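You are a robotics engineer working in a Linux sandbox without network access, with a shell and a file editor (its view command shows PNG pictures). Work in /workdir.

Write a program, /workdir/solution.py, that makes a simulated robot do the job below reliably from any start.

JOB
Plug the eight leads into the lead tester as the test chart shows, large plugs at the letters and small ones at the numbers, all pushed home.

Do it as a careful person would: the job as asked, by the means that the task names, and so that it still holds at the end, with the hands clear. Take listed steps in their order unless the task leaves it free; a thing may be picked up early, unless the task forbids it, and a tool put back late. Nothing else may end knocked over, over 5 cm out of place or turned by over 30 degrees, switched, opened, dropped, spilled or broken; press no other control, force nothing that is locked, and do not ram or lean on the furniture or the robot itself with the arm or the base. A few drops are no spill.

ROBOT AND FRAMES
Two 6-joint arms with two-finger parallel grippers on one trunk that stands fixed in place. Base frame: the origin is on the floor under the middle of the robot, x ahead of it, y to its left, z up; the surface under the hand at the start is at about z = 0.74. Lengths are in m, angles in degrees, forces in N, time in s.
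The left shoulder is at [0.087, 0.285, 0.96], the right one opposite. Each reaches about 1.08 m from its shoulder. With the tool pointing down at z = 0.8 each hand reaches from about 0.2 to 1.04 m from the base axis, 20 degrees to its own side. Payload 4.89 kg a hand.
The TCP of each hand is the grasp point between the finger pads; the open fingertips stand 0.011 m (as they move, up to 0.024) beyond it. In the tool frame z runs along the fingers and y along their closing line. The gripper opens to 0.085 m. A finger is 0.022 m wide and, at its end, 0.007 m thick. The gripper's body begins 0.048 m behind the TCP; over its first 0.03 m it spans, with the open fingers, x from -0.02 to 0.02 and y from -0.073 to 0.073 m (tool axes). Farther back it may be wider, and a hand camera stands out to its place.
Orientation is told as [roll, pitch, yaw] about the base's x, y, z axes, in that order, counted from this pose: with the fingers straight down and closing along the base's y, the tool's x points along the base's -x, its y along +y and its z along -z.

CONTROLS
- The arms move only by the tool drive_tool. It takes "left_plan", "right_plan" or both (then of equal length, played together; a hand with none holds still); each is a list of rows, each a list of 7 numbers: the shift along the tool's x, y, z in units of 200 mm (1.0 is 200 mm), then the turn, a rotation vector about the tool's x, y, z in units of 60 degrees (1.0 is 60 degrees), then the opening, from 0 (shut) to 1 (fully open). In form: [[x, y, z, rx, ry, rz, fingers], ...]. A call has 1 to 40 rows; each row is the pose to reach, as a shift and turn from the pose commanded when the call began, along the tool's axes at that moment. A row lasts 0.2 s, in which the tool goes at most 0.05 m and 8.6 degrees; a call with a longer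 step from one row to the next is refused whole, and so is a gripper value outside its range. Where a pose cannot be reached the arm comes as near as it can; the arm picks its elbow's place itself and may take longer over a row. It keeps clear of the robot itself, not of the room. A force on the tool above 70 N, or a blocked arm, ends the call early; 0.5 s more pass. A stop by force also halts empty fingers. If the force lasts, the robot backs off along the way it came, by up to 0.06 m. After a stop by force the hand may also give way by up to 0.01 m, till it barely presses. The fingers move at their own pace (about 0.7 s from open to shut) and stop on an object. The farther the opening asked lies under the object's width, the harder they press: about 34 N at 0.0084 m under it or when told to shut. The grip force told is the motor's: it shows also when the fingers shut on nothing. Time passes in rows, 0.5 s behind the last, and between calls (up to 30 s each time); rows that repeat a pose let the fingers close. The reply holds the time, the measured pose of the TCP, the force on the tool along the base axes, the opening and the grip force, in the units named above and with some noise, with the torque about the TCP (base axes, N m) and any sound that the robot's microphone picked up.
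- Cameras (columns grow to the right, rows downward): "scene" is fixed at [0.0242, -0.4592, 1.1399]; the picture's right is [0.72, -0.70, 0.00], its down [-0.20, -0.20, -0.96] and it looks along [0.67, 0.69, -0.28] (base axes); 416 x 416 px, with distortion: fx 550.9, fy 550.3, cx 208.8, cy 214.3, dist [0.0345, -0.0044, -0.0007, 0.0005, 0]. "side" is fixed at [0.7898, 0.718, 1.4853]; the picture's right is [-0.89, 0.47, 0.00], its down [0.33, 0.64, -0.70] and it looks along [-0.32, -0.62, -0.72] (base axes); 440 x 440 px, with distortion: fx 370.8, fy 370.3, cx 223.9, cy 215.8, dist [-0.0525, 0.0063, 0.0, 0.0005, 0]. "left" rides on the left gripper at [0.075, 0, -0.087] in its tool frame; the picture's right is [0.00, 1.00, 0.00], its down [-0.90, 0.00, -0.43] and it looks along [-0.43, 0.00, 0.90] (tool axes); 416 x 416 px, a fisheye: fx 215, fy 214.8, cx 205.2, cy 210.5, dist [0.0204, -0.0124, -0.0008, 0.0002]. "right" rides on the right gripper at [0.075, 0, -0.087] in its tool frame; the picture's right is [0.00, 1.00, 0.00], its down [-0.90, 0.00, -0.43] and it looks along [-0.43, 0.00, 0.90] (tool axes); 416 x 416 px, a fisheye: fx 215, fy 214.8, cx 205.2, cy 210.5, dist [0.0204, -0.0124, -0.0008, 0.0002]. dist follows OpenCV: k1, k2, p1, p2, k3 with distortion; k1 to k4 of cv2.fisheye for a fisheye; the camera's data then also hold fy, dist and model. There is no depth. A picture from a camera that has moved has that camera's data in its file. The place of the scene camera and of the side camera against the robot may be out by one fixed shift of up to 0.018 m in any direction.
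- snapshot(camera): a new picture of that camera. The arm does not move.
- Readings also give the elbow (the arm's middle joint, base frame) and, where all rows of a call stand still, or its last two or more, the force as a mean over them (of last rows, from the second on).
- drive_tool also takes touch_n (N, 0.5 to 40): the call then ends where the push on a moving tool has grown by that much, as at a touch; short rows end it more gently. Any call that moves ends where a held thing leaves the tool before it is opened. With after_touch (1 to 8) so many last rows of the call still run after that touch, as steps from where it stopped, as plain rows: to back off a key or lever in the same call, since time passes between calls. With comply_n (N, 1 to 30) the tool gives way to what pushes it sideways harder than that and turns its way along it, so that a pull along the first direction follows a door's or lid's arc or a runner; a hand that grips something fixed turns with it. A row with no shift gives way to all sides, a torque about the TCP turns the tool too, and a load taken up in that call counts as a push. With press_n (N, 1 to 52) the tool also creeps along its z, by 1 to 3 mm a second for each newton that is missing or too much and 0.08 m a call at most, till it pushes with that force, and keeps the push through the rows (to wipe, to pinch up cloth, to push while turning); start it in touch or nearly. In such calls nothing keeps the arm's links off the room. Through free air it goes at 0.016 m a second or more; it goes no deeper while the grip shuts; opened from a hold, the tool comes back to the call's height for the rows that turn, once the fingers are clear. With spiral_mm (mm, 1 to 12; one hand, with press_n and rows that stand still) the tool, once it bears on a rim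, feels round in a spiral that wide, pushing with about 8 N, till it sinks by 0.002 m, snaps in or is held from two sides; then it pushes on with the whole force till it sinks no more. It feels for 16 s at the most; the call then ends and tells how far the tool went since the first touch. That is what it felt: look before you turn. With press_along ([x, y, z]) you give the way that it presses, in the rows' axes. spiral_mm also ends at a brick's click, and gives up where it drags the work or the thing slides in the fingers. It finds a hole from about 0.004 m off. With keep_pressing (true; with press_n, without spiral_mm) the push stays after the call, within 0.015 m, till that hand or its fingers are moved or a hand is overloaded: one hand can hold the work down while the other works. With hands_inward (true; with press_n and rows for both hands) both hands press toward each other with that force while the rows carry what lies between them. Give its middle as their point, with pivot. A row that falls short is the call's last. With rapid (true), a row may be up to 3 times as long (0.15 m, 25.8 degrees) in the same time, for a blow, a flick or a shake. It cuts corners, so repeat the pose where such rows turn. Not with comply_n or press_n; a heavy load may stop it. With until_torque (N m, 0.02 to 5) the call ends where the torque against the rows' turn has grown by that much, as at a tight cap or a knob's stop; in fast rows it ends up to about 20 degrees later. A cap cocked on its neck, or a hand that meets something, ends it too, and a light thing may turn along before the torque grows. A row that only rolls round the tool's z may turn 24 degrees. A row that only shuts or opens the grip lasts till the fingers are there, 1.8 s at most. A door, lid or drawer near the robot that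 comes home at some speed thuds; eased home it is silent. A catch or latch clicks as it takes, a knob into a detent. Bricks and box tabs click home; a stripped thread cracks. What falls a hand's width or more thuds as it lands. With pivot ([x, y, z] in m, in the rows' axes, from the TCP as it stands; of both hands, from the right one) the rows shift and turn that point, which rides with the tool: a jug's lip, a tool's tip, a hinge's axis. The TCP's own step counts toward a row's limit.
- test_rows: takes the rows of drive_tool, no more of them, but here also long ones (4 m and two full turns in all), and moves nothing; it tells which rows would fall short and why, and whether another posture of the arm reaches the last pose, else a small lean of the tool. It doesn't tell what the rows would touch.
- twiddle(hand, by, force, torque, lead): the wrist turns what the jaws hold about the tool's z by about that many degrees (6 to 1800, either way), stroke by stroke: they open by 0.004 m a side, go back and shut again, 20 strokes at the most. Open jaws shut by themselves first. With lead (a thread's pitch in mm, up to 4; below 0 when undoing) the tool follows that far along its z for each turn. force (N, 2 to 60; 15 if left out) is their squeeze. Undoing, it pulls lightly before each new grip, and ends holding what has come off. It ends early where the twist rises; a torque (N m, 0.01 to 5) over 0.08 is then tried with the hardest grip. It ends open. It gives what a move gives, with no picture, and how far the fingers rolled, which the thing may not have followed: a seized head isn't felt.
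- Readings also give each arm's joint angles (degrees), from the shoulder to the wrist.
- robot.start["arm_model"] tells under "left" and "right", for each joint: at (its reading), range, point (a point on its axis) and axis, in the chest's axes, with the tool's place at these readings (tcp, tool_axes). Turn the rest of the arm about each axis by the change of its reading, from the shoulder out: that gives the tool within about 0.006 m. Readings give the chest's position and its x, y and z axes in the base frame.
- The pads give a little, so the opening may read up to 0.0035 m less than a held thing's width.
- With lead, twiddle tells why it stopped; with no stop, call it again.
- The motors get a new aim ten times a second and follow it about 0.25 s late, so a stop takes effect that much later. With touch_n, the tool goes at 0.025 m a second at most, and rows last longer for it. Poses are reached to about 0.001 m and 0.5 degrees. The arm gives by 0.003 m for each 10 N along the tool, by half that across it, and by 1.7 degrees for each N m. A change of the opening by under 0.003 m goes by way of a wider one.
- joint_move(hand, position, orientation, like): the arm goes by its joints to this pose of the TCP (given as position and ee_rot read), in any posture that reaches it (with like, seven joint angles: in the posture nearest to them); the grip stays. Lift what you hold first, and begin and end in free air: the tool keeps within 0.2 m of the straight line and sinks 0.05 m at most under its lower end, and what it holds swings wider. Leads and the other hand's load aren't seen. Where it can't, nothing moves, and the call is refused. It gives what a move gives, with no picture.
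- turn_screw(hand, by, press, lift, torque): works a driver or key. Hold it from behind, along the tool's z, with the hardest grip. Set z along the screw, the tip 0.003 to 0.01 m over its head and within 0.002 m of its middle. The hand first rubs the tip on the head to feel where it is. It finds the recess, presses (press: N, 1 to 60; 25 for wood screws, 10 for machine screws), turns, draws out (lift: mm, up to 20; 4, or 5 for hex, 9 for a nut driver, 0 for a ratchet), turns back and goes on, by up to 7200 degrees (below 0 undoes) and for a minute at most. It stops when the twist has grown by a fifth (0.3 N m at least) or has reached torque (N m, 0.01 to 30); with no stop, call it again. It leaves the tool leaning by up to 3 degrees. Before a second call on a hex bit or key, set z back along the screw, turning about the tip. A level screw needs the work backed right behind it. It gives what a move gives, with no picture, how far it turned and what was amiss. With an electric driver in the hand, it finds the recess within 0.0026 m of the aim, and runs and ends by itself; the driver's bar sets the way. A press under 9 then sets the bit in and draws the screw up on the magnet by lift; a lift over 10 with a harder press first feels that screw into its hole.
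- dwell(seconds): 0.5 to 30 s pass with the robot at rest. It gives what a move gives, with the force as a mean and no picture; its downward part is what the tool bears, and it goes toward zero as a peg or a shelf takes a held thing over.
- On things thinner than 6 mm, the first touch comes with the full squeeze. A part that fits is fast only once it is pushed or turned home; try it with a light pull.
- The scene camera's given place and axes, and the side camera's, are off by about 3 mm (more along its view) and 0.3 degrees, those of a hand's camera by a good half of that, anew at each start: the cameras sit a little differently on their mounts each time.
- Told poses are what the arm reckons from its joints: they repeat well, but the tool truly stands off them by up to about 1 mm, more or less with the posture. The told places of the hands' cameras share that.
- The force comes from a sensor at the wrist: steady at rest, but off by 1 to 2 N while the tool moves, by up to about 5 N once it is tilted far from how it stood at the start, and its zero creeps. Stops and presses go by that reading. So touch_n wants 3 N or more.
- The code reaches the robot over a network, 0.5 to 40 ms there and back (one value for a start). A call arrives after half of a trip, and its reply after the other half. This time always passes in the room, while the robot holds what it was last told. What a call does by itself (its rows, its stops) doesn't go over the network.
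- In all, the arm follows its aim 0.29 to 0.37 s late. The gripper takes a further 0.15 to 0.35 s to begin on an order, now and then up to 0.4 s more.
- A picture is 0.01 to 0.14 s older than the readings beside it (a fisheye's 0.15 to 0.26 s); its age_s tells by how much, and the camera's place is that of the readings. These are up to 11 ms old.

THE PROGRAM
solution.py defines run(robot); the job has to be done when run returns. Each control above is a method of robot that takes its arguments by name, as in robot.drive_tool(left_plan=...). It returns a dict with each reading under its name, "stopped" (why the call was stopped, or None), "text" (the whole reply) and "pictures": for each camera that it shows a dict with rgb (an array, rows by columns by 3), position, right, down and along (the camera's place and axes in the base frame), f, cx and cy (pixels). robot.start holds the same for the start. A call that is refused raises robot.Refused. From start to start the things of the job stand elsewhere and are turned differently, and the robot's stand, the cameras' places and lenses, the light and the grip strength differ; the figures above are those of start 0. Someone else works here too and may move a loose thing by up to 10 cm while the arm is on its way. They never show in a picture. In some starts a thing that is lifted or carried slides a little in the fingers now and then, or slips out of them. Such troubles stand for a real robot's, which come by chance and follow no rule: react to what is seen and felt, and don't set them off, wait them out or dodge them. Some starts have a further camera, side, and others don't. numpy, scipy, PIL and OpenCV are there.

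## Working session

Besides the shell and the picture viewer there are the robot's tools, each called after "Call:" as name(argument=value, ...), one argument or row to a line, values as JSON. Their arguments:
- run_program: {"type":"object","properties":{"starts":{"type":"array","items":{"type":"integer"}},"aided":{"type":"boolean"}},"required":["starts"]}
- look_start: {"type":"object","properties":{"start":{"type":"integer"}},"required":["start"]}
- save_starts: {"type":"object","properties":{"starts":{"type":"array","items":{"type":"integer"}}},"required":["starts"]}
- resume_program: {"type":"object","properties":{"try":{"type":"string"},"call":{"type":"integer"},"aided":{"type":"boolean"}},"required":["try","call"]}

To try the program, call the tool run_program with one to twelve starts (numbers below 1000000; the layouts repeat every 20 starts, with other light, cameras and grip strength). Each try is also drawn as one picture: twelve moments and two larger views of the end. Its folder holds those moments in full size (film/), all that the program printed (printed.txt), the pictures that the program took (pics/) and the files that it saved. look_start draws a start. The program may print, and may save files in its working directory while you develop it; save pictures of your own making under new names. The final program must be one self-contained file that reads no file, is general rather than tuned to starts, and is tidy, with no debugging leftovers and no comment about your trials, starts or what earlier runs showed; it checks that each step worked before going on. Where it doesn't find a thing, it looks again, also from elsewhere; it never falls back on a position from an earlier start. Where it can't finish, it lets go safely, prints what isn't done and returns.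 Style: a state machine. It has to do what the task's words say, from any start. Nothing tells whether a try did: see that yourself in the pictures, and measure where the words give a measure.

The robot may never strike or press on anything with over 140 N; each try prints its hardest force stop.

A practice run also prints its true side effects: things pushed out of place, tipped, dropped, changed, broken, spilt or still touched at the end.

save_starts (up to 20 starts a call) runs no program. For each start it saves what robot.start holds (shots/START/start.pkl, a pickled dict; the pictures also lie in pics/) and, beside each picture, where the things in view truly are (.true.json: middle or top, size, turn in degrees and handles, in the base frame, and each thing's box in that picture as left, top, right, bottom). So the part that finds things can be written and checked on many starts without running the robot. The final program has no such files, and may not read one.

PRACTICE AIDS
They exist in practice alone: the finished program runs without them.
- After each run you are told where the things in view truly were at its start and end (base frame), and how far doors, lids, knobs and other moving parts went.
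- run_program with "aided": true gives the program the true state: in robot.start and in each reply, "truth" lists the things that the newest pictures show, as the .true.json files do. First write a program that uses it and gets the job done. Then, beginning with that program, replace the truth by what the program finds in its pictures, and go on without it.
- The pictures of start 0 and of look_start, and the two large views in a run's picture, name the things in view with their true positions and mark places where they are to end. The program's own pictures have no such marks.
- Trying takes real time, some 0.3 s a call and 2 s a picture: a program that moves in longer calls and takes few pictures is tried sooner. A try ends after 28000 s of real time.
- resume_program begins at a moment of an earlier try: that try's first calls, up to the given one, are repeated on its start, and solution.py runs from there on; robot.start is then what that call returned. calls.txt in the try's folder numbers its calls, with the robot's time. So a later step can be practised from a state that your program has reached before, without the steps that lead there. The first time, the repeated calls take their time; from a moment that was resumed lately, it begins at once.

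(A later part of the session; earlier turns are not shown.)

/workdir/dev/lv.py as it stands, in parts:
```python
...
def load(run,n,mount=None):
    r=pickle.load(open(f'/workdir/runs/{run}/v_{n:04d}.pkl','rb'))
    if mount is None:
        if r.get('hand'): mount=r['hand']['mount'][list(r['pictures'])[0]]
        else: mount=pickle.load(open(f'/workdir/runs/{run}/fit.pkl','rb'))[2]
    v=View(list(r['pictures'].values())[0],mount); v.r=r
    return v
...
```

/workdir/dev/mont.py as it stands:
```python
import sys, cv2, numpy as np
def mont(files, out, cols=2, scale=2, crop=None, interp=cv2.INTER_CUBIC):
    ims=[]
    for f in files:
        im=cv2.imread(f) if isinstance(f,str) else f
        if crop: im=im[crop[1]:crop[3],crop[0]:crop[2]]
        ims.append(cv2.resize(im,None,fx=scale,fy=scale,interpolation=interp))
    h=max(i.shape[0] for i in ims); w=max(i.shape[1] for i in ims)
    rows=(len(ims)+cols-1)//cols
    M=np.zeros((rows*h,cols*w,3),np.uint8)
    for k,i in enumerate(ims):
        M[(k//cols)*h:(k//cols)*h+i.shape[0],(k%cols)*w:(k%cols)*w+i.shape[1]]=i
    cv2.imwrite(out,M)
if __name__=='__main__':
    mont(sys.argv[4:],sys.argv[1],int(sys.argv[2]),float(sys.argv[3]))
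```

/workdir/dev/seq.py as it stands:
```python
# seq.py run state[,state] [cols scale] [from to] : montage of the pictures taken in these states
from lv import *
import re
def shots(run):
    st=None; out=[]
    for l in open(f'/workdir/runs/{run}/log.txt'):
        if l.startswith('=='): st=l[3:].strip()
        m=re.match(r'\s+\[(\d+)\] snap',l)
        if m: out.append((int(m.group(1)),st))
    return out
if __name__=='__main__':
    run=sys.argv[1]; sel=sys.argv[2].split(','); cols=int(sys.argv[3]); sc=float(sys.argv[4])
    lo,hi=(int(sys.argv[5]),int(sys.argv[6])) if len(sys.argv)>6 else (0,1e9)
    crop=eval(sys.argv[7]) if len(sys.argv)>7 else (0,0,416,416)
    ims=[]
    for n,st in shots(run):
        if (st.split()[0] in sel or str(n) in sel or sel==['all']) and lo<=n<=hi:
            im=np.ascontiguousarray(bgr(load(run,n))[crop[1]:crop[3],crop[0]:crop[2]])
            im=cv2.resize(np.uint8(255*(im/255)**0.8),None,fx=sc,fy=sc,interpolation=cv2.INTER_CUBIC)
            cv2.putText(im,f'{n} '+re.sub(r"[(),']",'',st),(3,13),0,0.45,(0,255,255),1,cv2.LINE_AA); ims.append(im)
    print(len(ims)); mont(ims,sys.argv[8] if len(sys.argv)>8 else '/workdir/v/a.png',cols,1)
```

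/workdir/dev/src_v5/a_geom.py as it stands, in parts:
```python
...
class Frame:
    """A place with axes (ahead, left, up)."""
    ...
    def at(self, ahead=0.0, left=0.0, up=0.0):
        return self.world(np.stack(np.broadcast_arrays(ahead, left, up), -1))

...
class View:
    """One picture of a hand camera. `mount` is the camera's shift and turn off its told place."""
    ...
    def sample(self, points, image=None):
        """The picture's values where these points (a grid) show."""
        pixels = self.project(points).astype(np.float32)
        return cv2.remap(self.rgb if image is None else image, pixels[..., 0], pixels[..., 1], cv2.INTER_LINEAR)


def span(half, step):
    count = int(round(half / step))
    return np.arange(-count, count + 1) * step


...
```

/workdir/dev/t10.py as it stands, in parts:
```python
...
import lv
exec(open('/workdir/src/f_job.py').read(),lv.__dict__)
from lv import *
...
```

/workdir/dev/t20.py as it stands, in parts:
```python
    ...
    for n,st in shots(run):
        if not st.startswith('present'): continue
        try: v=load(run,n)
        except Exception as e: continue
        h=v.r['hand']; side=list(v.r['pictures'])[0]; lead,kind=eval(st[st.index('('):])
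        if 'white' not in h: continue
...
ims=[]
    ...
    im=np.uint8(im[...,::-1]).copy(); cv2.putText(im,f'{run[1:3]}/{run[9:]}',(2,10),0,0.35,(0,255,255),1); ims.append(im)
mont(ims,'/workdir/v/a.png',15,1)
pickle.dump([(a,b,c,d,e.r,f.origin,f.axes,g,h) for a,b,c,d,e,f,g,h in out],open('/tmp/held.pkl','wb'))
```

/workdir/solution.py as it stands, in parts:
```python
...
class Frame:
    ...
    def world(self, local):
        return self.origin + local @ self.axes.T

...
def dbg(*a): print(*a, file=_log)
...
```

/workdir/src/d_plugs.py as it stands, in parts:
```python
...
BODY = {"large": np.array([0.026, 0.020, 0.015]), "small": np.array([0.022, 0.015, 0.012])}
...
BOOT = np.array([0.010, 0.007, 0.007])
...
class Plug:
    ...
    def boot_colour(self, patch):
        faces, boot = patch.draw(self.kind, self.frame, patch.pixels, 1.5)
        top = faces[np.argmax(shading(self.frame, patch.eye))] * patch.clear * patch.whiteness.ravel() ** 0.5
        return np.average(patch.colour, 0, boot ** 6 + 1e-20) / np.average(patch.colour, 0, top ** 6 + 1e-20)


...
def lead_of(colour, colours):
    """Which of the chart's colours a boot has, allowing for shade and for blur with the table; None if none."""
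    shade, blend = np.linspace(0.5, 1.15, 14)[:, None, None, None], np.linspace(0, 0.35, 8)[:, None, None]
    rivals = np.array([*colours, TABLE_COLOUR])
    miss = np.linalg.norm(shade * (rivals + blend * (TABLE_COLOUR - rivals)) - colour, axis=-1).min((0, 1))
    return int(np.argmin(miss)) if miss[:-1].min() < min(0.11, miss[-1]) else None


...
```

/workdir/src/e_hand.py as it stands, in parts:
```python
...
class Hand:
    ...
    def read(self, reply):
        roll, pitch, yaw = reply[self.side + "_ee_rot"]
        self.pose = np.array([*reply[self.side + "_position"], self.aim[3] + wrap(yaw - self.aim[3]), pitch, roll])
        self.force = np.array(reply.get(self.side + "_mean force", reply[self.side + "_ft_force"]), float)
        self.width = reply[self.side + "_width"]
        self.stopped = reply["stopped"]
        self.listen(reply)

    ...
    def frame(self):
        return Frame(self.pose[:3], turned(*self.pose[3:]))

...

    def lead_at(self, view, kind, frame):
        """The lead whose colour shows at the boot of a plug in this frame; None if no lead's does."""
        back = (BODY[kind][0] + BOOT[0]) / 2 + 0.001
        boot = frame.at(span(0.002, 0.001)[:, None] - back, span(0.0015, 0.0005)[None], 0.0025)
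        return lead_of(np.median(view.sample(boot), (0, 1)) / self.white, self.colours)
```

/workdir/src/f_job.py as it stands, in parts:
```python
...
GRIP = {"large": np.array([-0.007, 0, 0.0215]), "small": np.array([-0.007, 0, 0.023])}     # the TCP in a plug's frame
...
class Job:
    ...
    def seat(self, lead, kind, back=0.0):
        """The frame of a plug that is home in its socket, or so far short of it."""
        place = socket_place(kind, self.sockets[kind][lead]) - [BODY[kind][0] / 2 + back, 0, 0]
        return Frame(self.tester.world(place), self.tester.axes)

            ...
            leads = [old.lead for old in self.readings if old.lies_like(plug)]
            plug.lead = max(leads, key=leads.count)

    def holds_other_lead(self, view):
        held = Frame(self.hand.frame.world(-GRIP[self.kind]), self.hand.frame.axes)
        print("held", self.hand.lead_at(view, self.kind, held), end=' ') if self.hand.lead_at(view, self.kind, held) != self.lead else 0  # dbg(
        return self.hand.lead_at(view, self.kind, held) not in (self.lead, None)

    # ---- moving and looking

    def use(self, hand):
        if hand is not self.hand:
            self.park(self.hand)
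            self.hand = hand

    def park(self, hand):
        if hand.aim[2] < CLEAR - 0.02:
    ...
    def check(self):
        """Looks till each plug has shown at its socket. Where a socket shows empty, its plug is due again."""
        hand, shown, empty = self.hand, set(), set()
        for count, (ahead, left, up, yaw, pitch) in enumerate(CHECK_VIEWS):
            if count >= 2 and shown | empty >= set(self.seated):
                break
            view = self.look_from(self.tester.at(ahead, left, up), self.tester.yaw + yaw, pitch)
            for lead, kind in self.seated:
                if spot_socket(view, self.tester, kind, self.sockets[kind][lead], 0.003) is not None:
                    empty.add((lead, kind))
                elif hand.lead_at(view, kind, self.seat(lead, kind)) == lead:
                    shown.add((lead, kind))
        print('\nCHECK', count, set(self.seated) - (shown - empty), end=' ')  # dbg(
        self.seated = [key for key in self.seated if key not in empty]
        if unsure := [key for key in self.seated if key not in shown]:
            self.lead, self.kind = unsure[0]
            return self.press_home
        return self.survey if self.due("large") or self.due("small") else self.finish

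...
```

Call:
run_program(
  starts=[112,132,119,101,105,108],
)

```text
start 112: the program ran to its end; ended at 916 s after 440 calls; force stops 0; side effects: none; picture: runs/029_start112/film.png
truly, at the start (base frame, m): red test lead middle [0.342, 0.305, 0.743]; red lead large plug middle [0.439, 0.337, 0.747], turned -78.0 degrees; red lead small plug middle [0.397, 0.297, 0.746], turned -78.0 degrees; orange test lead middle [0.41, -0.126, 0.743]; orange lead large plug middle [0.507, -0.094, 0.747], turned -77.0 degrees; orange lead small plug middle [0.465, -0.134, 0.746], turned -78.0 degrees; yellow test lead middle [0.278, 0.152, 0.743]; yellow lead large plug middle [0.38, 0.146, 0.747], turned -100.0 degrees; yellow lead small plug middle [0.327, 0.124, 0.746], turned -100.0 degrees; green test lead middle [0.289, 0.011, 0.743]; green lead large plug middle [0.389, -0.011, 0.747], turned -108.0 degrees; green lead small plug middle [0.333, -0.024, 0.746], turned -108.0 degrees; blue test lead middle [0.284, 0.398, 0.743]; blue lead large plug middle [0.386, 0.394, 0.747], turned -99.0 degrees; blue lead small plug middle [0.333, 0.372, 0.746], turned -99.0 degrees; purple test lead middle [0.314, 0.092, 0.743]
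truly, at the end (base frame, m): red test lead middle [0.425, 0.205, 0.78]; red lead large plug middle [0.485, 0.159, 0.761], turned -72.0 degrees; red lead small plug middle [0.492, 0.242, 0.807], turned -70.0 degrees; orange test lead middle [0.465, 0.099, 0.783]; orange lead large plug middle [0.524, 0.051, 0.761], turned -72.0 degrees; orange lead small plug middle [0.531, 0.134, 0.807], turned -70.0 degrees; yellow test lead middle [0.429, 0.158, 0.788]; yellow lead large plug middle [0.46, 0.23, 0.761], turned -70.0 degrees; yellow lead small plug middle [0.518, 0.17, 0.807], turned -69.0 degrees; green test lead middle [0.483, 0.013, 0.779]; green lead large plug middle [0.549, -0.02, 0.761], turned -72.0 degrees; green lead small plug middle [0.557, 0.063, 0.808], turned -70.0 degrees; blue test lead middle [0.426, 0.169, 0.802]; blue lead large plug middle [0.472, 0.194, 0.761], turned -71.0 degrees; blue lead small plug middle [0.505, 0.205, 0.807], turned -68.0 degrees; purple test lead middle [0.486, 0.005, 0.777]
16 
Gl l -161 -70 7 | -38 -2 -2 0.97 w 0.02  lane -8 0.2 c1.2 -> -231 -129 [ 1.1 0.3 0.4 snap ] 
Ul l -106 5 7 | -34 -2 -2 0.98 w 0.02  lane 32 0.155 c0.9 -> -155 -112 [ 1.5 0.3 0.7 snap ] 
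Kl l -138 154 7 | -34 -2 -2 0.97 w 0.02  lane -56 0.2 c2.7 -> -174 163 [ 0.6 0.3 0.6 snap ] 
Yl l -116 81 8 | -29 -1 -1 0.98 w 0.02  lane 0 0.17 c0.9 -> -200 111 [ 1.7 0.5 1.5 snap ] 
Rl l 3 240 8 | -8 0 -1 0.98 w 0.02  lane 0 0.155 c0.2 -> -185 35 [ 1.8 0.8 0.9 snap ] 
Ol l -77 -188 7 | -6 0 -2 0.96 w 0.02  lane 40 0.185 c0.5 -> -165 -184 [ 1.1 0.2 0.9 snap ] 
Bl l -27 312 8 | -28 1 -3 0.96 w 0.02  lane 0 0.2 c2.0 -> -230 73 [ 1.3 0.1 0.8 snap ] 
Pl l -125 -295 9 | -41 -2 -7 0.93 w 0.02  lane 48 0.2 c0.7 -> -158 -249 [ 1.1 0.3 0.5 snap ] 
Ps l -139 -223 9 | -67 9 -6 0.95 w 0.0148  held 0 
Ps r -139 -224 9 | -68 10 -4 0.95 w 0.0148  [ 3.0 0.2 1.7 snap ] 
Bs r -221 81 8 | -122 11 0 0.99 w 0.0148  held None [ 2.1 0.3 0.9 snap ] 
Os r -159 -172 6 | -81 -2 -4 0.97 w 0.0152  [ 3.9 0.3 0.5 snap ] 
Rs r -182 28 6 | -99 -2 -2 0.98 w 0.0152  [ 3.2 0.8 0.0 snap ] 
Ys r -197 117 5 | -112 -1 1 0.99 w 0.0152  [ 3.5 0.4 0.8 snap ] 
Ks l -153 177 6 | -203 -1 2 0.98 w 0.0148  held None [ 2.3 0.2 1.0 snap ] 
Us l -146 -105 7 | -69 0 -1 0.98 w 0.0148  held 7 
Us r -145 -106 7 | -70 4 -4 0.95 w 0.0148  [ 3.7 -0.1 1.2 snap ] 
Gs r -228 -119 6 | -137 -3 -1 0.98 w 0.0152  [ 3.6 0.5 0.8 snap ] 
CHECK 2 set() 
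All plugs are home.

start 132: the program ran to its end; ended at 860 s after 401 calls; force stops 0; side effects: none; picture: runs/029_start132/film.png
truly, at the start (base frame, m): red test lead middle [0.342, 0.305, 0.743]; red lead large plug middle [0.439, 0.336, 0.747], turned -78.0 degrees; red lead small plug middle [0.397, 0.297, 0.746], turned -78.0 degrees; orange test lead middle [0.41, -0.126, 0.743]; orange lead large plug middle [0.507, -0.094, 0.747], turned -77.0 degrees; orange lead small plug middle [0.465, -0.134, 0.746], turned -78.0 degrees; yellow test lead middle [0.278, 0.151, 0.743]; yellow lead large plug middle [0.38, 0.146, 0.747], turned -100.0 degrees; yellow lead small plug middle [0.327, 0.124, 0.746], turned -100.0 degrees; green test lead middle [0.289, 0.011, 0.743]; green lead large plug middle [0.389, -0.011, 0.747], turned -108.0 degrees; green lead small plug middle [0.333, -0.024, 0.746], turned -108.0 degrees; blue test lead middle [0.284, 0.398, 0.743]; blue lead large plug middle [0.387, 0.394, 0.747], turned -99.0 degrees; blue lead small plug middle [0.334, 0.371, 0.746], turned -99.0 degrees; purple test lead middle [0.314, 0.092, 0.743]
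truly, at the end (base frame, m): red test lead middle [0.425, 0.205, 0.78]; red lead large plug middle [0.485, 0.159, 0.761], turned -72.0 degrees; red lead small plug middle [0.492, 0.242, 0.808], turned -71.0 degrees; orange test lead middle [0.465, 0.099, 0.783]; orange lead large plug middle [0.523, 0.051, 0.761], turned -73.0 degrees; orange lead small plug middle [0.531, 0.134, 0.807], turned -70.0 degrees; yellow test lead middle [0.428, 0.158, 0.787]; yellow lead large plug middle [0.46, 0.23, 0.761], turned -71.0 degrees; yellow lead small plug middle [0.518, 0.17, 0.807], turned -70.0 degrees; green test lead middle [0.483, 0.013, 0.78]; green lead large plug middle [0.549, -0.02, 0.761], turned -72.0 degrees; green lead small plug middle [0.557, 0.063, 0.808], turned -70.0 degrees; blue test lead middle [0.426, 0.167, 0.8]; blue lead large plug middle [0.472, 0.194, 0.761], turned -72.0 degrees; blue lead small plug middle [0.506, 0.205, 0.807], turned -69.0 degrees; purple test lead middle [0.487, 0.003, 0.778]
16 
Gl l -160 -70 8 | -38 -1 -3 0.97 w 0.02  lane -8 0.2 c1.3 -> -231 -129 [ 0.3 -0.1 0.5 snap ] 
Ul l -106 5 8 | -35 -1 -2 0.97 w 0.02  lane 32 0.155 c1.0 -> -155 -112 [ 0.2 -0.5 1.2 snap ] 
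Kl l -139 154 9 | -34 -2 -4 0.96 w 0.02  lane -56 0.2 c2.7 -> -174 163 [ -0.4 -0.3 1.1 snap ] 
Yl l -117 81 8 | -29 0 -3 0.97 w 0.02  lane 8 0.185 c1.1 -> -210 88 [ 0.0 -0.2 0.5 snap ] 
Rl l 2 241 7 | -8 0 -3 0.97 w 0.02  lane 0 0.155 c0.5 -> -185 35 [ 0.0 0.1 1.0 snap ] 
Ol l -77 -188 9 | -6 0 -7 0.96 w 0.02  lane 40 0.185 c0.5 -> -165 -184 [ 0.6 -0.5 0.7 snap ] 
Bl l -28 313 8 | -28 0 -4 0.95 w 0.02  lane 8 0.2 c2.5 -> -225 48 [ -0.7 -0.1 1.0 snap ] 
Pl l -124 -295 9 | -41 -2 -7 0.93 w 0.02  lane 40 0.2 c0.8 -> -177 -231 [ -0.1 -0.1 0.9 snap ] 
Ps l -160 -215 7 | -81 -3 -8 0.96 w 0.0147  held None held None [ 0.9 0.8 0.7 snap ] 
Bs l -217 54 9 | -114 10 -4 0.97 w 0.0147  held None [ -1.2 -0.3 1.5 snap ] 
Os l -157 -172 8 | -79 -2 -6 0.97 w 0.0152 0.0147 [ 1.3 -0.8 1.0 snap ] 
Rs l -182 29 7 | -98 -1 -3 0.98 w 0.0147  held None [ -1.0 -0.0 0.3 snap ] 
Ys l -207 97 7 | -108 0 -3 0.99 w 0.0147  held None [ 0.7 -0.0 0.7 snap ] 
Ks l -166 166 6 | -193 -2 5 0.98 w 0.0147  held None [ 1.2 -0.4 1.4 snap ] 
Us l -144 -102 7 | -69 -1 -4 0.97 w 0.0147  held None [ 0.2 -0.4 0.7 snap ] 
Gs l -227 -120 6 | -137 0 1 0.99 w 0.0152  [ 0.5 -0.2 0.4 snap ] 
CHECK 2 set() 
All plugs are home.

start 119: the program ran to its end; ended at 985 s after 454 calls; force stops 0; side effects: none; picture: runs/029_start119/film.png
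truly, at the start (base frame, m): red test lead middle [0.508, 0.303, 0.743]; red lead large plug middle [0.592, 0.361, 0.747], turned -62.0 degrees; red lead small plug middle [0.563, 0.311, 0.746], turned -62.0 degrees; orange test lead middle [0.535, -0.087, 0.743]; orange lead large plug middle [0.628, -0.13, 0.747], turned -121.0 degrees; orange lead small plug middle [0.57, -0.131, 0.746], turned -121.0 degrees; yellow test lead middle [0.417, 0.166, 0.743]; yellow lead large plug middle [0.518, 0.187, 0.747], turned -85.0 degrees; yellow lead small plug middle [0.472, 0.152, 0.746], turned -85.0 degrees; green test lead middle [0.365, 0.026, 0.743]; green lead large plug middle [0.459, -0.013, 0.747], turned -119.0 degrees; green lead small plug middle [0.402, -0.016, 0.746], turned -119.0 degrees; blue test lead middle [0.421, 0.411, 0.743]; blue lead large plug middle [0.518, 0.377, 0.747], turned -116.0 degrees; blue lead small plug middle [0.461, 0.371, 0.746], turned -116.0 degrees; purple test lead middle [0.348, 0.116, 0.743]
truly, at the end (base frame, m): red test lead middle [0.522, 0.171, 0.782]; red lead large plug middle [0.58, 0.124, 0.761], turned -73.0 degrees; red lead small plug middle [0.59, 0.206, 0.807], turned -72.0 degrees; orange test lead middle [0.557, 0.065, 0.783]; orange lead large plug middle [0.615, 0.016, 0.761], turned -74.0 degrees; orange lead small plug middle [0.625, 0.098, 0.807], turned -72.0 degrees; yellow test lead middle [0.522, 0.128, 0.79]; yellow lead large plug middle [0.557, 0.196, 0.761], turned -72.0 degrees; yellow lead small plug middle [0.613, 0.134, 0.807], turned -71.0 degrees; green test lead middle [0.573, -0.023, 0.78]; green lead large plug middle [0.638, -0.057, 0.761], turned -74.0 degrees; green lead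 small plug middle [0.648, 0.026, 0.807], turned -73.0 degrees; blue test lead middle [0.541, 0.138, 0.778]; blue lead large plug middle [0.568, 0.16, 0.761], turned -72.0 degrees; blue lead small plug middle [0.602, 0.17, 0.807], turned -71.0 degrees; purple test lead middle [0.578, -0.035, 0.777]
16 
Gl l -169 -37 7 | -47 -1 -2 0.97 w 0.0201  lane 0 0.185 c1.0 -> -215 -155 [ 1.4 0.1 1.0 snap ] 
Ul l -143 79 7 | -30 -1 -1 0.98 w 0.0201  lane 0 0.2 c0.0 -> -230 -41 [ 0.9 0.3 1.1 snap ] 
Kl l -97 204 7 | 2 -1 0 0.98 w 0.0201  lane -16 0.2 c1.5 -> -230 48 [ 1.0 -0.0 0.8 snap ] 
Yl l -53 136 7 | -12 0 -1 0.97 w 0.0201  lane -24 0.2 c0.1 -> -225 188 [ 2.1 0.2 0.9 snap ] 
Rl l 71 279 7 | 11 0 0 0.98 w 0.0201  lane -32 0.17 c0.6 -> -191 120 [ 1.9 -0.1 0.6 snap ] 
Ol l -45 -199 8 | -49 0 -3 0.96 w 0.0201  lane 0 0.185 c1.1 -> -215 -79 [ 1.6 0.4 0.9 snap ] 
Bl l 5 317 7 | -44 -1 -1 0.97 w 0.0201  lane -64 0.2 c1.6 -> -155 257 [ 1.4 0.1 0.5 snap ] 
Pl l -187 -231 8 | -33 0 -3 0.95 w 0.0201  lane 40 0.185 c0.6 -> -165 -222 [ 1.8 -0.1 0.6 snap ] 
Ps l -154 -210 6 | -75 -1 -3 0.97 w 0.0152  held 0 
Ps r -154 -210 6 | -76 -2 -3 0.96 w 0.0152  held 0 
Ps r -155 -211 6 | -76 -1 -3 0.96 w 0.0148  [ 1.6 0.1 1.3 snap ] 
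Bs r -150 266 6 | 152 0 1 0.98 w 0.0152  held None [ 1.7 -0.8 1.0 snap ] 
Os r -208 -72 7 | -117 -1 -1 0.99 w 0.0148  held 0 
Os l -208 -72 6 | -118 0 -1 0.99 w 0.0148  [ 1.6 1.5 0.9 snap ] 
Rs l -196 121 6 | -147 1 -1 0.99 w 0.0148  [ -0.1 -0.0 0.8 snap ] 
Ys l -212 190 6 | -148 1 -1 0.99 w 0.0152  [ 1.0 -0.1 0.9 snap ] 
Ks l -227 53 6 | -145 -3 -1 0.99 w 0.0148  [ 1.0 0.2 0.9 snap ] 
Us l -222 -23 6 | -128 -2 0 0.99 w 0.0148  [ 1.8 -0.5 0.9 snap ] 
Gs l -216 -148 6 | -120 -2 -1 0.99 w 0.0148  held None [ 1.1 0.3 0.2 snap ] 
CHECK 2 set() 
All plugs are home.

start 101: the program ran to its end; ended at 1189 s after 590 calls; force stops 0; side effects: none; picture: runs/029_start101/film.png
truly, at the start (base frame, m): red test lead middle [0.586, 0.264, 0.743]; red lead large plug middle [0.685, 0.249, 0.747], turned -122.0 degrees; red lead small plug middle [0.627, 0.25, 0.746], turned -122.0 degrees; orange test lead middle [0.435, -0.187, 0.743]; orange lead large plug middle [0.536, -0.169, 0.747], turned -86.0 degrees; orange lead small plug middle [0.489, -0.202, 0.746], turned -86.0 degrees; yellow test lead middle [0.443, 0.067, 0.743]; yellow lead large plug middle [0.546, 0.065, 0.747], turned -97.0 degrees; yellow lead small plug middle [0.493, 0.042, 0.746], turned -97.0 degrees; green test lead middle [0.446, -0.089, 0.745]; green lead large plug middle [0.547, -0.103, 0.747], turned -101.0 degrees; green lead small plug middle [0.494, -0.119, 0.746], turned -104.0 degrees; blue test lead middle [0.497, 0.315, 0.743]; blue lead large plug middle [0.598, 0.3, 0.747], turned -105.0 degrees; blue lead small plug middle [0.543, 0.283, 0.746], turned -105.0 degrees; purple test lead middle [0.45, -0.041, 0.744]
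truly, at the end (base frame, m): red test lead middle [0.598, 0.105, 0.798]; red lead large plug middle [0.631, 0.037, 0.761], turned -103.0 degrees; red lead small plug middle [0.682, 0.103, 0.807], turned 77.0 degrees; orange test lead middle [0.583, -0.002, 0.782]; orange lead large plug middle [0.606, -0.074, 0.761], turned -105.0 degrees; orange lead small plug middle [0.657, -0.008, 0.807], turned -102.0 degrees; yellow test lead middle [0.583, 0.072, 0.793]; yellow lead large plug middle [0.647, 0.111, 0.761], turned -103.0 degrees; yellow lead small plug middle [0.665, 0.029, 0.808], turned -102.0 degrees; green test lead middle [0.565, -0.077, 0.777]; green lead large plug middle [0.59, -0.148, 0.761], turned -105.0 degrees; green lead small plug middle [0.641, -0.082, 0.807], turned -103.0 degrees; blue test lead middle [0.595, 0.093, 0.804]; blue lead large plug middle [0.639, 0.074, 0.761], turned -104.0 degrees; blue lead small plug middle [0.673, 0.066, 0.807], turned -102.0 degrees; purple test lead middle [0.548, -0.095, 0.783]
16 
Yl r -104 67 8 | 6 0 -5 0.96 w 0.0201  lane -40 0.155 c2.8 -> -171 207 [ -0.7 -0.4 0.8 snap ] 
Ul r -88 -2 8 | 27 0 -4 0.96 w 0.0201  lane 0 0.155 c0.1 -> -185 -41 [ 0.8 -0.2 0.3 snap ] 
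Gl r -76 -76 7 | -41 -2 -6 0.94 w 0.0201  lane 0 0.17 c4.4 -> -200 -155 [ 0.9 0.5 1.4 snap ] 
Kl r -113 167 7 | 1 -1 -4 0.95 w 0.0201  lane -8 0.2 c0.0 -> -231 23 [ -0.1 -0.2 1.6 snap ] 
Rl l -7 276 8 | -20 -1 -6 0.95 w 0.0201  lane -32 0.185 c0.3 -> -204 128 [ 1.4 -0.5 0.1 snap ] 
Bl l -102 307 8 | -2 0 -4 0.95 w 0.0201  lane -8 0.2 c1.3 -> -231 99 [ 1.2 -0.5 0.1 snap ] 
Ol l -61 -164 8 | 17 1 -5 0.94 w 0.0201  lane 0 0.185 c0.2 -> -215 -79 [ 1.2 -0.7 1.0 snap ] 
Pl r 88 -233 8 | -14 -1 -5 0.95 w 0.0201  lane 40 0.2 c0.6 -> -177 -231 [ 0.1 0.0 0.0 snap ] 
Ps r -157 -211 7 | -79 -2 -2 0.99 w 0.0152  [ 0.9 -0.5 1.2 snap ] 
Os r -212 -68 7 | -120 -2 1 0.99 w 0.0152  [ 0.6 0.1 0.5 snap ] 
Bs l -227 95 7 | -127 10 -1 0.99 w 0.0152  [ -1.1 -0.5 0.3 snap ] 
Rs l -183 134 5 | 122 -1 -1 1.0 w 0.0148  [ 0.3 -0.2 0.6 snap ] 
Ks l -221 48 5 | -139 -1 0 0.99 w 0.0148  [ -0.7 -0.5 0.3 snap ] 
Gs l -208 -159 7 | -114 -3 1 0.98 w 0.0152  [ 0.1 -0.1 0.9 snap ] 
Us l -130 -103 7 | -66 -2 -6 0.97 w 0.0152  held 7 
Us r -131 -103 7 | -64 -2 -5 0.98 w 0.0152  held 7 
Us r -131 -104 7 | -64 -2 -6 0.97 w 0.0152  held 7 
Us l -131 -105 7 | -63 -2 -7 0.97 w 0.0148  held 7 
Ys l -185 199 5 | -145 -1 0 0.99 w 0.0148  held None [ 0.1 -0.3 0.6 snap ] 
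Us l -130 -104 7 | -63 -1 -7 0.97 w 0.0152  held 7 
Us r -130 -104 7 | -62 -2 -7 0.97 w 0.0152  held 7 
Us r -131 -105 6 | -62 -2 -5 0.98 w 0.0152  held 7 
Us l -130 -106 6 | -62 -2 -7 0.97 w 0.0152  held 7 
Us l -130 -105 7 | -62 -3 -7 0.97 w 0.0152  held 7 
Us r -130 -104 7 | -61 -1 -7 0.97 w 0.0152  held 7 
Us r -130 -105 6 | -61 -1 -6 0.98 w 0.0152  [ 1.3 0.6 0.9 snap ] 
CHECK 2 set() 
All plugs are home.

start 105: the program ran to its end; ended at 945 s after 433 calls; force stops 0; side effects: none; picture: runs/029_start105/film.png
truly, at the start (base frame, m): red test lead middle [0.524, 0.378, 0.743]; red lead large plug middle [0.627, 0.371, 0.747], turned -101.0 degrees; red lead small plug middle [0.573, 0.35, 0.746], turned -101.0 degrees; orange test lead middle [0.563, -0.083, 0.743]; orange lead large plug middle [0.663, -0.061, 0.747], turned -84.0 degrees; orange lead small plug middle [0.618, -0.096, 0.746], turned -84.0 degrees; yellow test lead middle [0.447, 0.171, 0.743]; yellow lead large plug middle [0.541, 0.213, 0.747], turned -72.0 degrees; yellow lead small plug middle [0.503, 0.169, 0.746], turned -72.0 degrees; green test lead middle [0.443, 0.077, 0.744]; green lead large plug middle [0.519, 0.009, 0.747], turned -135.0 degrees; green lead small plug middle [0.469, 0.032, 0.746], turned -132.0 degrees; blue test lead middle [0.471, 0.459, 0.743]; blue lead large plug middle [0.567, 0.425, 0.747], turned -116.0 degrees; blue lead small plug middle [0.51, 0.42, 0.746], turned -116.0 degrees; purple test lead middle [0.47, 0.096, 0.744]
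truly, at the end (base frame, m): red test lead middle [0.573, 0.279, 0.777]; red lead large plug middle [0.62, 0.221, 0.761], turned -83.0 degrees; red lead small plug middle [0.644, 0.302, 0.807], turned -82.0 degrees; orange test lead middle [0.589, 0.166, 0.785]; orange lead large plug middle [0.637, 0.109, 0.761], turned -83.0 degrees; orange lead small plug middle [0.661, 0.189, 0.808], turned -81.0 degrees; yellow test lead middle [0.563, 0.239, 0.794]; yellow lead large plug middle [0.609, 0.297, 0.761], turned -83.0 degrees; yellow lead small plug middle [0.655, 0.226, 0.808], turned -81.0 degrees; green test lead middle [0.59, 0.078, 0.781]; green lead large plug middle [0.649, 0.033, 0.761], turned -82.0 degrees; green lead small plug middle [0.672, 0.113, 0.808], turned -81.0 degrees; blue test lead middle [0.566, 0.232, 0.789]; blue lead large plug middle [0.615, 0.259, 0.761], turned -83.0 degrees; blue lead small plug middle [0.649, 0.263, 0.807], turned -78.0 degrees; purple test lead middle [0.603, 0.064, 0.778]
16 
Yl l -93 61 7 | 10 0 -1 0.97 w 0.02  lane -24 0.185 c2.1 -> -211 182 [ 1.1 -0.6 0.0 snap ] 
Gl l -144 -138 8 | -53 0 -1 0.97 w 0.02  lane 24 0.2 c0.2 -> -207 -228 [ 0.2 -0.4 1.0 snap ] 
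Ul l -110 -48 9 | 29 -5 25 0.95 w 0.0172 0.0152 topple -58.0 
Ul r -81 10 7 | 21 0 0 0.96 w 0.02  lane 8 0.2 c0.0 -> -225 -66 [ 1.8 -0.1 0.6 snap ] 
Kl l -116 140 7 | 14 -2 0 0.98 w 0.02  lane -16 0.2 c0.1 -> -230 48 [ 0.5 -0.4 0.8 snap ] 
Rl l 15 204 8 | -19 0 0 0.98 w 0.02  lane -32 0.185 c0.5 -> -204 128 [ 0.1 -0.8 0.9 snap ] 
Ol l -12 -229 8 | -2 -1 -1 0.97 w 0.02  lane 16 0.2 c0.5 -> -218 -129 [ 0.9 -0.7 1.1 snap ] 
Bl l -35 266 7 | -35 0 -2 0.97 w 0.02  lane 24 0.155 c1.5 -> -166 18 [ 0.5 -0.5 0.3 snap ] 
Pl l -135 -296 8 | 0 0 -1 0.97 w 0.02  lane 56 0.17 c1.0 -> -121 -239 [ 0.5 -0.1 0.5 snap ] 
Ps l -114 -221 7 | -56 0 -2 0.98 w 0.0152  held None [ 1.1 -0.3 0.6 snap ] 
Bs l -158 27 6 | -76 2 0 0.99 w 0.0148  held None [ -0.3 -0.9 0.8 snap ] 
Os l -196 -129 7 | -107 3 0 0.99 w 0.0148  [ 0.6 -0.1 0.9 snap ] 
Rs l -199 135 6 | -155 -1 -2 0.99 w 0.0152  [ 1.3 -0.8 1.6 snap ] 
Ks l -224 59 6 | -146 -2 -2 0.99 w 0.0148  [ 1.0 -0.3 0.8 snap ] 
Us r -213 -40 6 | 141 -4 0 0.98 w 0.0152  [ 3.1 -0.1 0.1 snap ] 
Gs r -201 -232 6 | -102 -2 -1 0.99 w 0.0148  [ 2.9 0.0 0.9 snap ] 
Ys l -206 194 6 | -149 0 -1 0.99 w 0.0152  [ 1.2 -1.1 1.0 snap ] 
CHECK 2 set() 
All plugs are home.

start 108: the program ran to its end; ended at 909 s after 422 calls; force stops 0; side effects: none; picture: runs/029_start108/film.png
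truly, at the start (base frame, m): red test lead middle [0.413, 0.201, 0.743]; red lead large plug middle [0.513, 0.215, 0.747], turned -104.0 degrees; red lead small plug middle [0.458, 0.198, 0.746], turned -104.0 degrees; orange test lead middle [0.345, -0.204, 0.743]; orange lead large plug middle [0.446, -0.224, 0.747], turned -108.0 degrees; orange lead small plug middle [0.39, -0.238, 0.746], turned -108.0 degrees; yellow test lead middle [0.336, -0.005, 0.743]; yellow lead large plug middle [0.438, -0.016, 0.747], turned -103.0 degrees; yellow lead small plug middle [0.383, -0.035, 0.746], turned -103.0 degrees; green test lead middle [0.304, -0.123, 0.743]; green lead large plug middle [0.401, -0.157, 0.747], turned -116.0 degrees; green lead small plug middle [0.344, -0.163, 0.746], turned -116.0 degrees; blue test lead middle [0.312, 0.202, 0.743]; blue lead large plug middle [0.4, 0.254, 0.747], turned -66.0 degrees; blue lead small plug middle [0.368, 0.207, 0.746], turned -66.0 degrees; purple test lead middle [0.382, -0.087, 0.743]
truly, at the end (base frame, m): red test lead middle [0.505, 0.104, 0.8]; red lead large plug middle [0.547, 0.061, 0.761], turned -102.0 degrees; red lead small plug middle [0.594, 0.129, 0.808], turned -100.0 degrees; orange test lead middle [0.501, 0.019, 0.782]; orange lead large plug middle [0.528, -0.051, 0.761], turned -101.0 degrees; orange lead small plug middle [0.575, 0.017, 0.807], turned -99.0 degrees; yellow test lead middle [0.498, 0.091, 0.794]; yellow lead large plug middle [0.56, 0.135, 0.761], turned -99.0 degrees; yellow lead small plug middle [0.581, 0.054, 0.808], turned -98.0 degrees; green test lead middle [0.485, -0.057, 0.778]; green lead large plug middle [0.515, -0.126, 0.761], turned -101.0 degrees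; green lead small plug middle [0.562, -0.058, 0.807], turned -99.0 degrees; blue test lead middle [0.501, 0.101, 0.795]; blue lead large plug middle [0.553, 0.099, 0.761], turned -102.0 degrees; blue lead small plug middle [0.588, 0.092, 0.808], turned -99.0 degrees; purple test lead middle [0.471, -0.077, 0.785]
16 
Kl l -154 104 7 | 38 -2 0 0.97 w 0.0201  lane -8 0.2 c0.0 -> -231 23 [ -0.1 -0.2 1.5 snap ] 
Rl l -73 203 8 | -5 0 -1 0.98 w 0.0201  lane -24 0.17 c0.8 -> -197 99 [ 0.7 0.4 1.3 snap ] 
Bl l -190 223 7 | 34 -2 1 0.98 w 0.0201  lane -32 0.2 c0.0 -> -216 174 [ 0.3 -0.6 1.1 snap ] 
Yl l -107 -37 8 | -3 0 -2 0.95 w 0.0201  lane -8 0.17 c1.8 -> -202 132 [ 0.4 0.4 0.2 snap ] 
Ul l -54 -84 7 | 13 1 -3 0.95 w 0.0201  lane 8 0.155 c0.0 -> -181 -60 [ 1.2 0.5 0.6 snap ] 
Ol l -64 -241 7 | -8 -1 -2 0.95 w 0.0201  lane 8 0.2 c0.5 -> -225 -104 [ 0.7 0.1 0.9 snap ] 
Gl l -120 -183 8 | -16 0 -2 0.96 w 0.0201  lane 32 0.185 c0.0 -> -180 -242 [ 1.6 0.3 0.7 snap ] 
Pl r -49 -322 8 | 0 -1 -4 0.95 w 0.0201  held None lane 16 0.2 c0.7 -> -218 -167 [ 0.8 0.4 0.8 snap ] 
Ps r -201 -168 7 | -104 -2 -2 0.99 w 0.0147  [ 0.2 0.0 1.1 snap ] 
Gs r -175 -231 7 | -86 -3 -3 0.98 w 0.0147  held 7 
Gs l -174 -231 6 | -86 -3 -2 0.99 w 0.0153  [ 1.7 -0.2 0.9 snap ] 
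Os l -225 -96 5 | -120 0 1 0.99 w 0.0147  [ 1.1 -0.1 0.6 snap ] 
Us l -191 -57 6 | -110 0 0 0.99 w 0.0147  [ 1.0 0.3 0.2 snap ] 
Ys l -195 145 6 | -129 2 -2 0.99 w 0.0147  [ -0.3 -0.1 1.6 snap ] 
Bs l -216 179 5 | -162 -2 -2 0.99 w 0.0147  [ 1.2 -0.2 0.4 snap ] 
Rs l -214 63 6 | -156 0 -5 0.97 w 0.0147  [ 1.4 0.0 1.1 snap ] 
Ks l -226 27 5 | -135 -3 -2 0.99 w 0.0153  [ 1.6 -0.1 0.3 snap ] 
CHECK 2 set() 
All plugs are home.
```

```bash
cd /workdir/dev && sed -i "s/if not st.startswith('present'): continue/if not st.startswith(('present','lift')): continue/" t20.py && python t20.py && cat > t21.py <<'EOF'
from lv import *
D=pickle.load(open('/tmp/held.pkl','rb'))
res=[];ims=[]
for run,n,lead,kind,r,o,ax,w,c in D:
    side=list(r['pictures'])[0]
    v=View(r['pictures'][side],r['hand']['mount'][side]); fr=Frame(o,ax)
    back=-(BODY[kind][0]+BOOT[0])/2
    col=np.median(v.sample(fr.at(back-0.001+span(0.002,0.001)[:,None],span(0.0015,0.0005)[None],0.0025)),(0,1))/w
    shade=np.clip(c@col/(c*c).sum(1),0.15,1.5)
    miss=np.linalg.norm(shade[:,None]*c-col,axis=1)/(np.linalg.norm(col)+0.05)
    o=np.argsort(miss)
    res.append((run,n,lead,o[0],miss[lead],np.delete(miss,lead).min(),shade[lead],lead_of(col,c),col))
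    if lead_of(col,c) not in (lead,None):
        im=v.sample(fr.at(-span(0.03,0.0003)[:,None]-0.01,-span(0.015,0.0003)[None],0.004))
        im=np.uint8(255*(im[...,::-1]/255)**0.7).copy(); cv2.putText(im,f'{run[9:]}/{n}',(2,10),0,0.35,(0,255,255),1); ims.append(im)
mont(ims,'/workdir/v/a.png',10,1)
print(sum(r[2]==r[3] for r in res),len(res), sum(r[2]==r[7] for r in res))
for r in sorted(res,key=lambda r:r[5]-r[4])[:30]: print(*r[:4],*np.round(r[4:7],2),r[7],r[8].round(2))
print(np.percentile([r[6] for r in res],[0,1,50,99,100]))
EOF
python t21.py
```

```text
670
665 670 634
018_start47 383 7 6 0.5 0.21 1.5 None [0.74 0.73 0.72]
018_start47 160 1 6 0.47 0.19 1.11 None [0.85 0.83 0.84]
016_start51 381 4 6 0.48 0.22 0.71 None [0.51 0.51 0.47]
024_start92 235 6 5 0.26 0.02 0.48 5 [0.38 0.24 0.57]
016_start41 336 7 6 0.47 0.23 1.5 None [0.65 0.67 0.68]
029_start132 321 2 2 0.13 0.18 0.41 None [0.45 0.38 0.03]
029_start112 341 2 2 0.1 0.18 0.43 2 [0.45 0.36 0.03]
016_start46 335 5 5 0.15 0.23 1.08 5 [0.58 0.51 0.77]
029_start132 241 6 6 0.17 0.25 0.38 None [0.46 0.24 0.29]
029_start132 363 5 5 0.06 0.14 0.37 None [0.26 0.16 0.32]
029_start132 170 1 1 0.08 0.16 1.06 1 [1.   0.72 0.32]
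029_start105 70 3 3 0.13 0.21 0.64 3 [0.22 0.38 0.25]
029_start112 126 2 2 0.09 0.18 0.64 2 [0.67 0.55 0.08]
022_start72 460 2 2 0.08 0.17 0.5 2 [0.53 0.41 0.05]
029_start101 147 0 0 0.11 0.21 0.88 0 [0.71 0.28 0.28]
029_start101 447 2 2 0.11 0.2 0.35 None [0.42 0.34 0.02]
029_start101 537 5 5 0.08 0.18 0.31 7 [0.19 0.1  0.22]
029_start112 384 5 5 0.06 0.16 0.37 7 [0.24 0.14 0.28]
029_start132 324 2 2 0.07 0.17 0.72 2 [0.76 0.67 0.12]
029_start132 281 1 1 0.12 0.22 0.44 1 [0.47 0.24 0.05]
029_start132 124 2 2 0.07 0.17 0.67 2 [0.71 0.63 0.12]
029_start101 394 5 5 0.07 0.17 0.38 7 [0.23 0.13 0.28]
029_start132 99 7 7 0.03 0.14 0.55 7 [0.17 0.17 0.16]
025_start92 172 2 2 0.08 0.18 0.46 2 [0.48 0.38 0.05]
029_start101 572 5 5 0.07 0.17 0.39 5 [0.23 0.14 0.29]
029_start101 485 5 5 0.07 0.18 0.36 7 [0.21 0.12 0.26]
029_start101 555 5 5 0.07 0.18 0.34 7 [0.2  0.12 0.25]
029_start101 502 5 5 0.07 0.18 0.33 7 [0.2  0.11 0.24]
018_start44 273 1 1 0.09 0.21 0.7 1 [0.69 0.38 0.21]
029_start112 176 1 1 0.1 0.21 0.66 1 [0.68 0.34 0.08]
[0.23178753 0.31738979 0.79063654 1.15470828 1.5       ]
```

View /workdir/v/a.png

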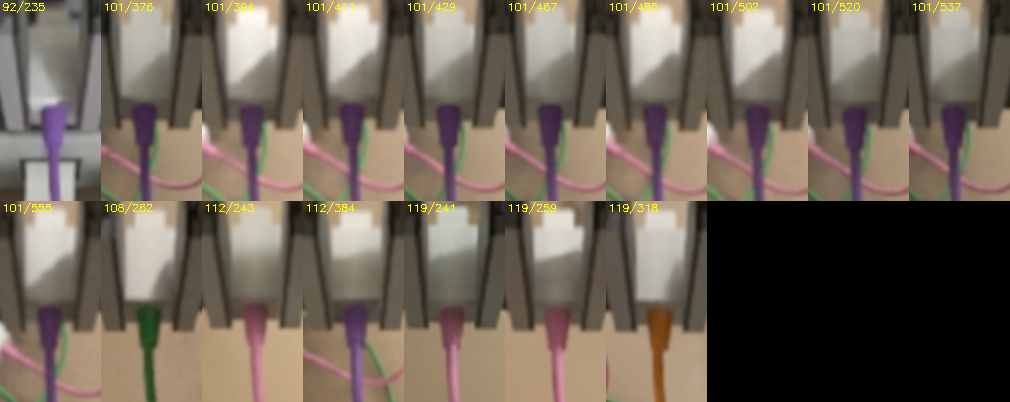

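```bash
cd /workdir && python - <<'EOF'
def sub(path, old, new, count=1):
    s=open(path).read()
    assert s.count(old)>=1, (path, old)
    open(path,'w').write(s.replace(old,new,count))
J='src/f_job.py'; H='src/e_hand.py'; P='src/d_plugs.py'
sub(H,'''    def lead_at(self, view, kind, frame):
        """The lead whose colour shows at the boot of a plug in this frame; None if no lead's does."""
''','''    def boot_colour(self, view, kind, frame):
        """The colour that shows where a plug in this frame has its boot."""
''')
sub(H,'''        return lead_of(np.median(view.sample(boot), (0, 1)) / self.white, self.colours)
''','''        return np.median(view.sample(boot), (0, 1)) / self.white
''')
s=open(J).read()
a=s.index('    def holds_other_lead'); b=s.index('    # ---- moving and looking')
s=s[:a]+'''    def holds_other_lead(self, view):
        """Whether the boot between the fingers, however deep in their shade, is plainly another lead's."""
        hand, colours = self.hand, self.hand.colours
        colour = hand.boot_colour(view, self.kind, Frame(hand.frame.world(-GRIP[self.kind]), hand.frame.axes))
        shades = np.clip(colours @ colour / np.sum(colours ** 2, 1), 0.15, 1.5)
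        misses = np.linalg.norm(shades[:, None] * colours - colour, axis=1) / (np.linalg.norm(colour) + 0.05)
        print("held", misses.round(2), end=' ') if misses.argmin() != self.lead else 0  # dbg(
        return misses.min() < min(misses[self.lead] - 0.04, 0.16)

'''+s[b:]
open(J,'w').write(s)
sub(J,'''                elif hand.lead_at(view, kind, self.seat(lead, kind)) == lead:''','''                elif lead_of(hand.boot_colour(view, kind, self.seat(lead, kind)), hand.colours) == lead:''')
EOF
./build.sh final && awk 'length>120 {print FILENAME": "FNR": "length}' solution.py; ./build.sh
```

```text
1328 solution.py
1393 solution.py
```

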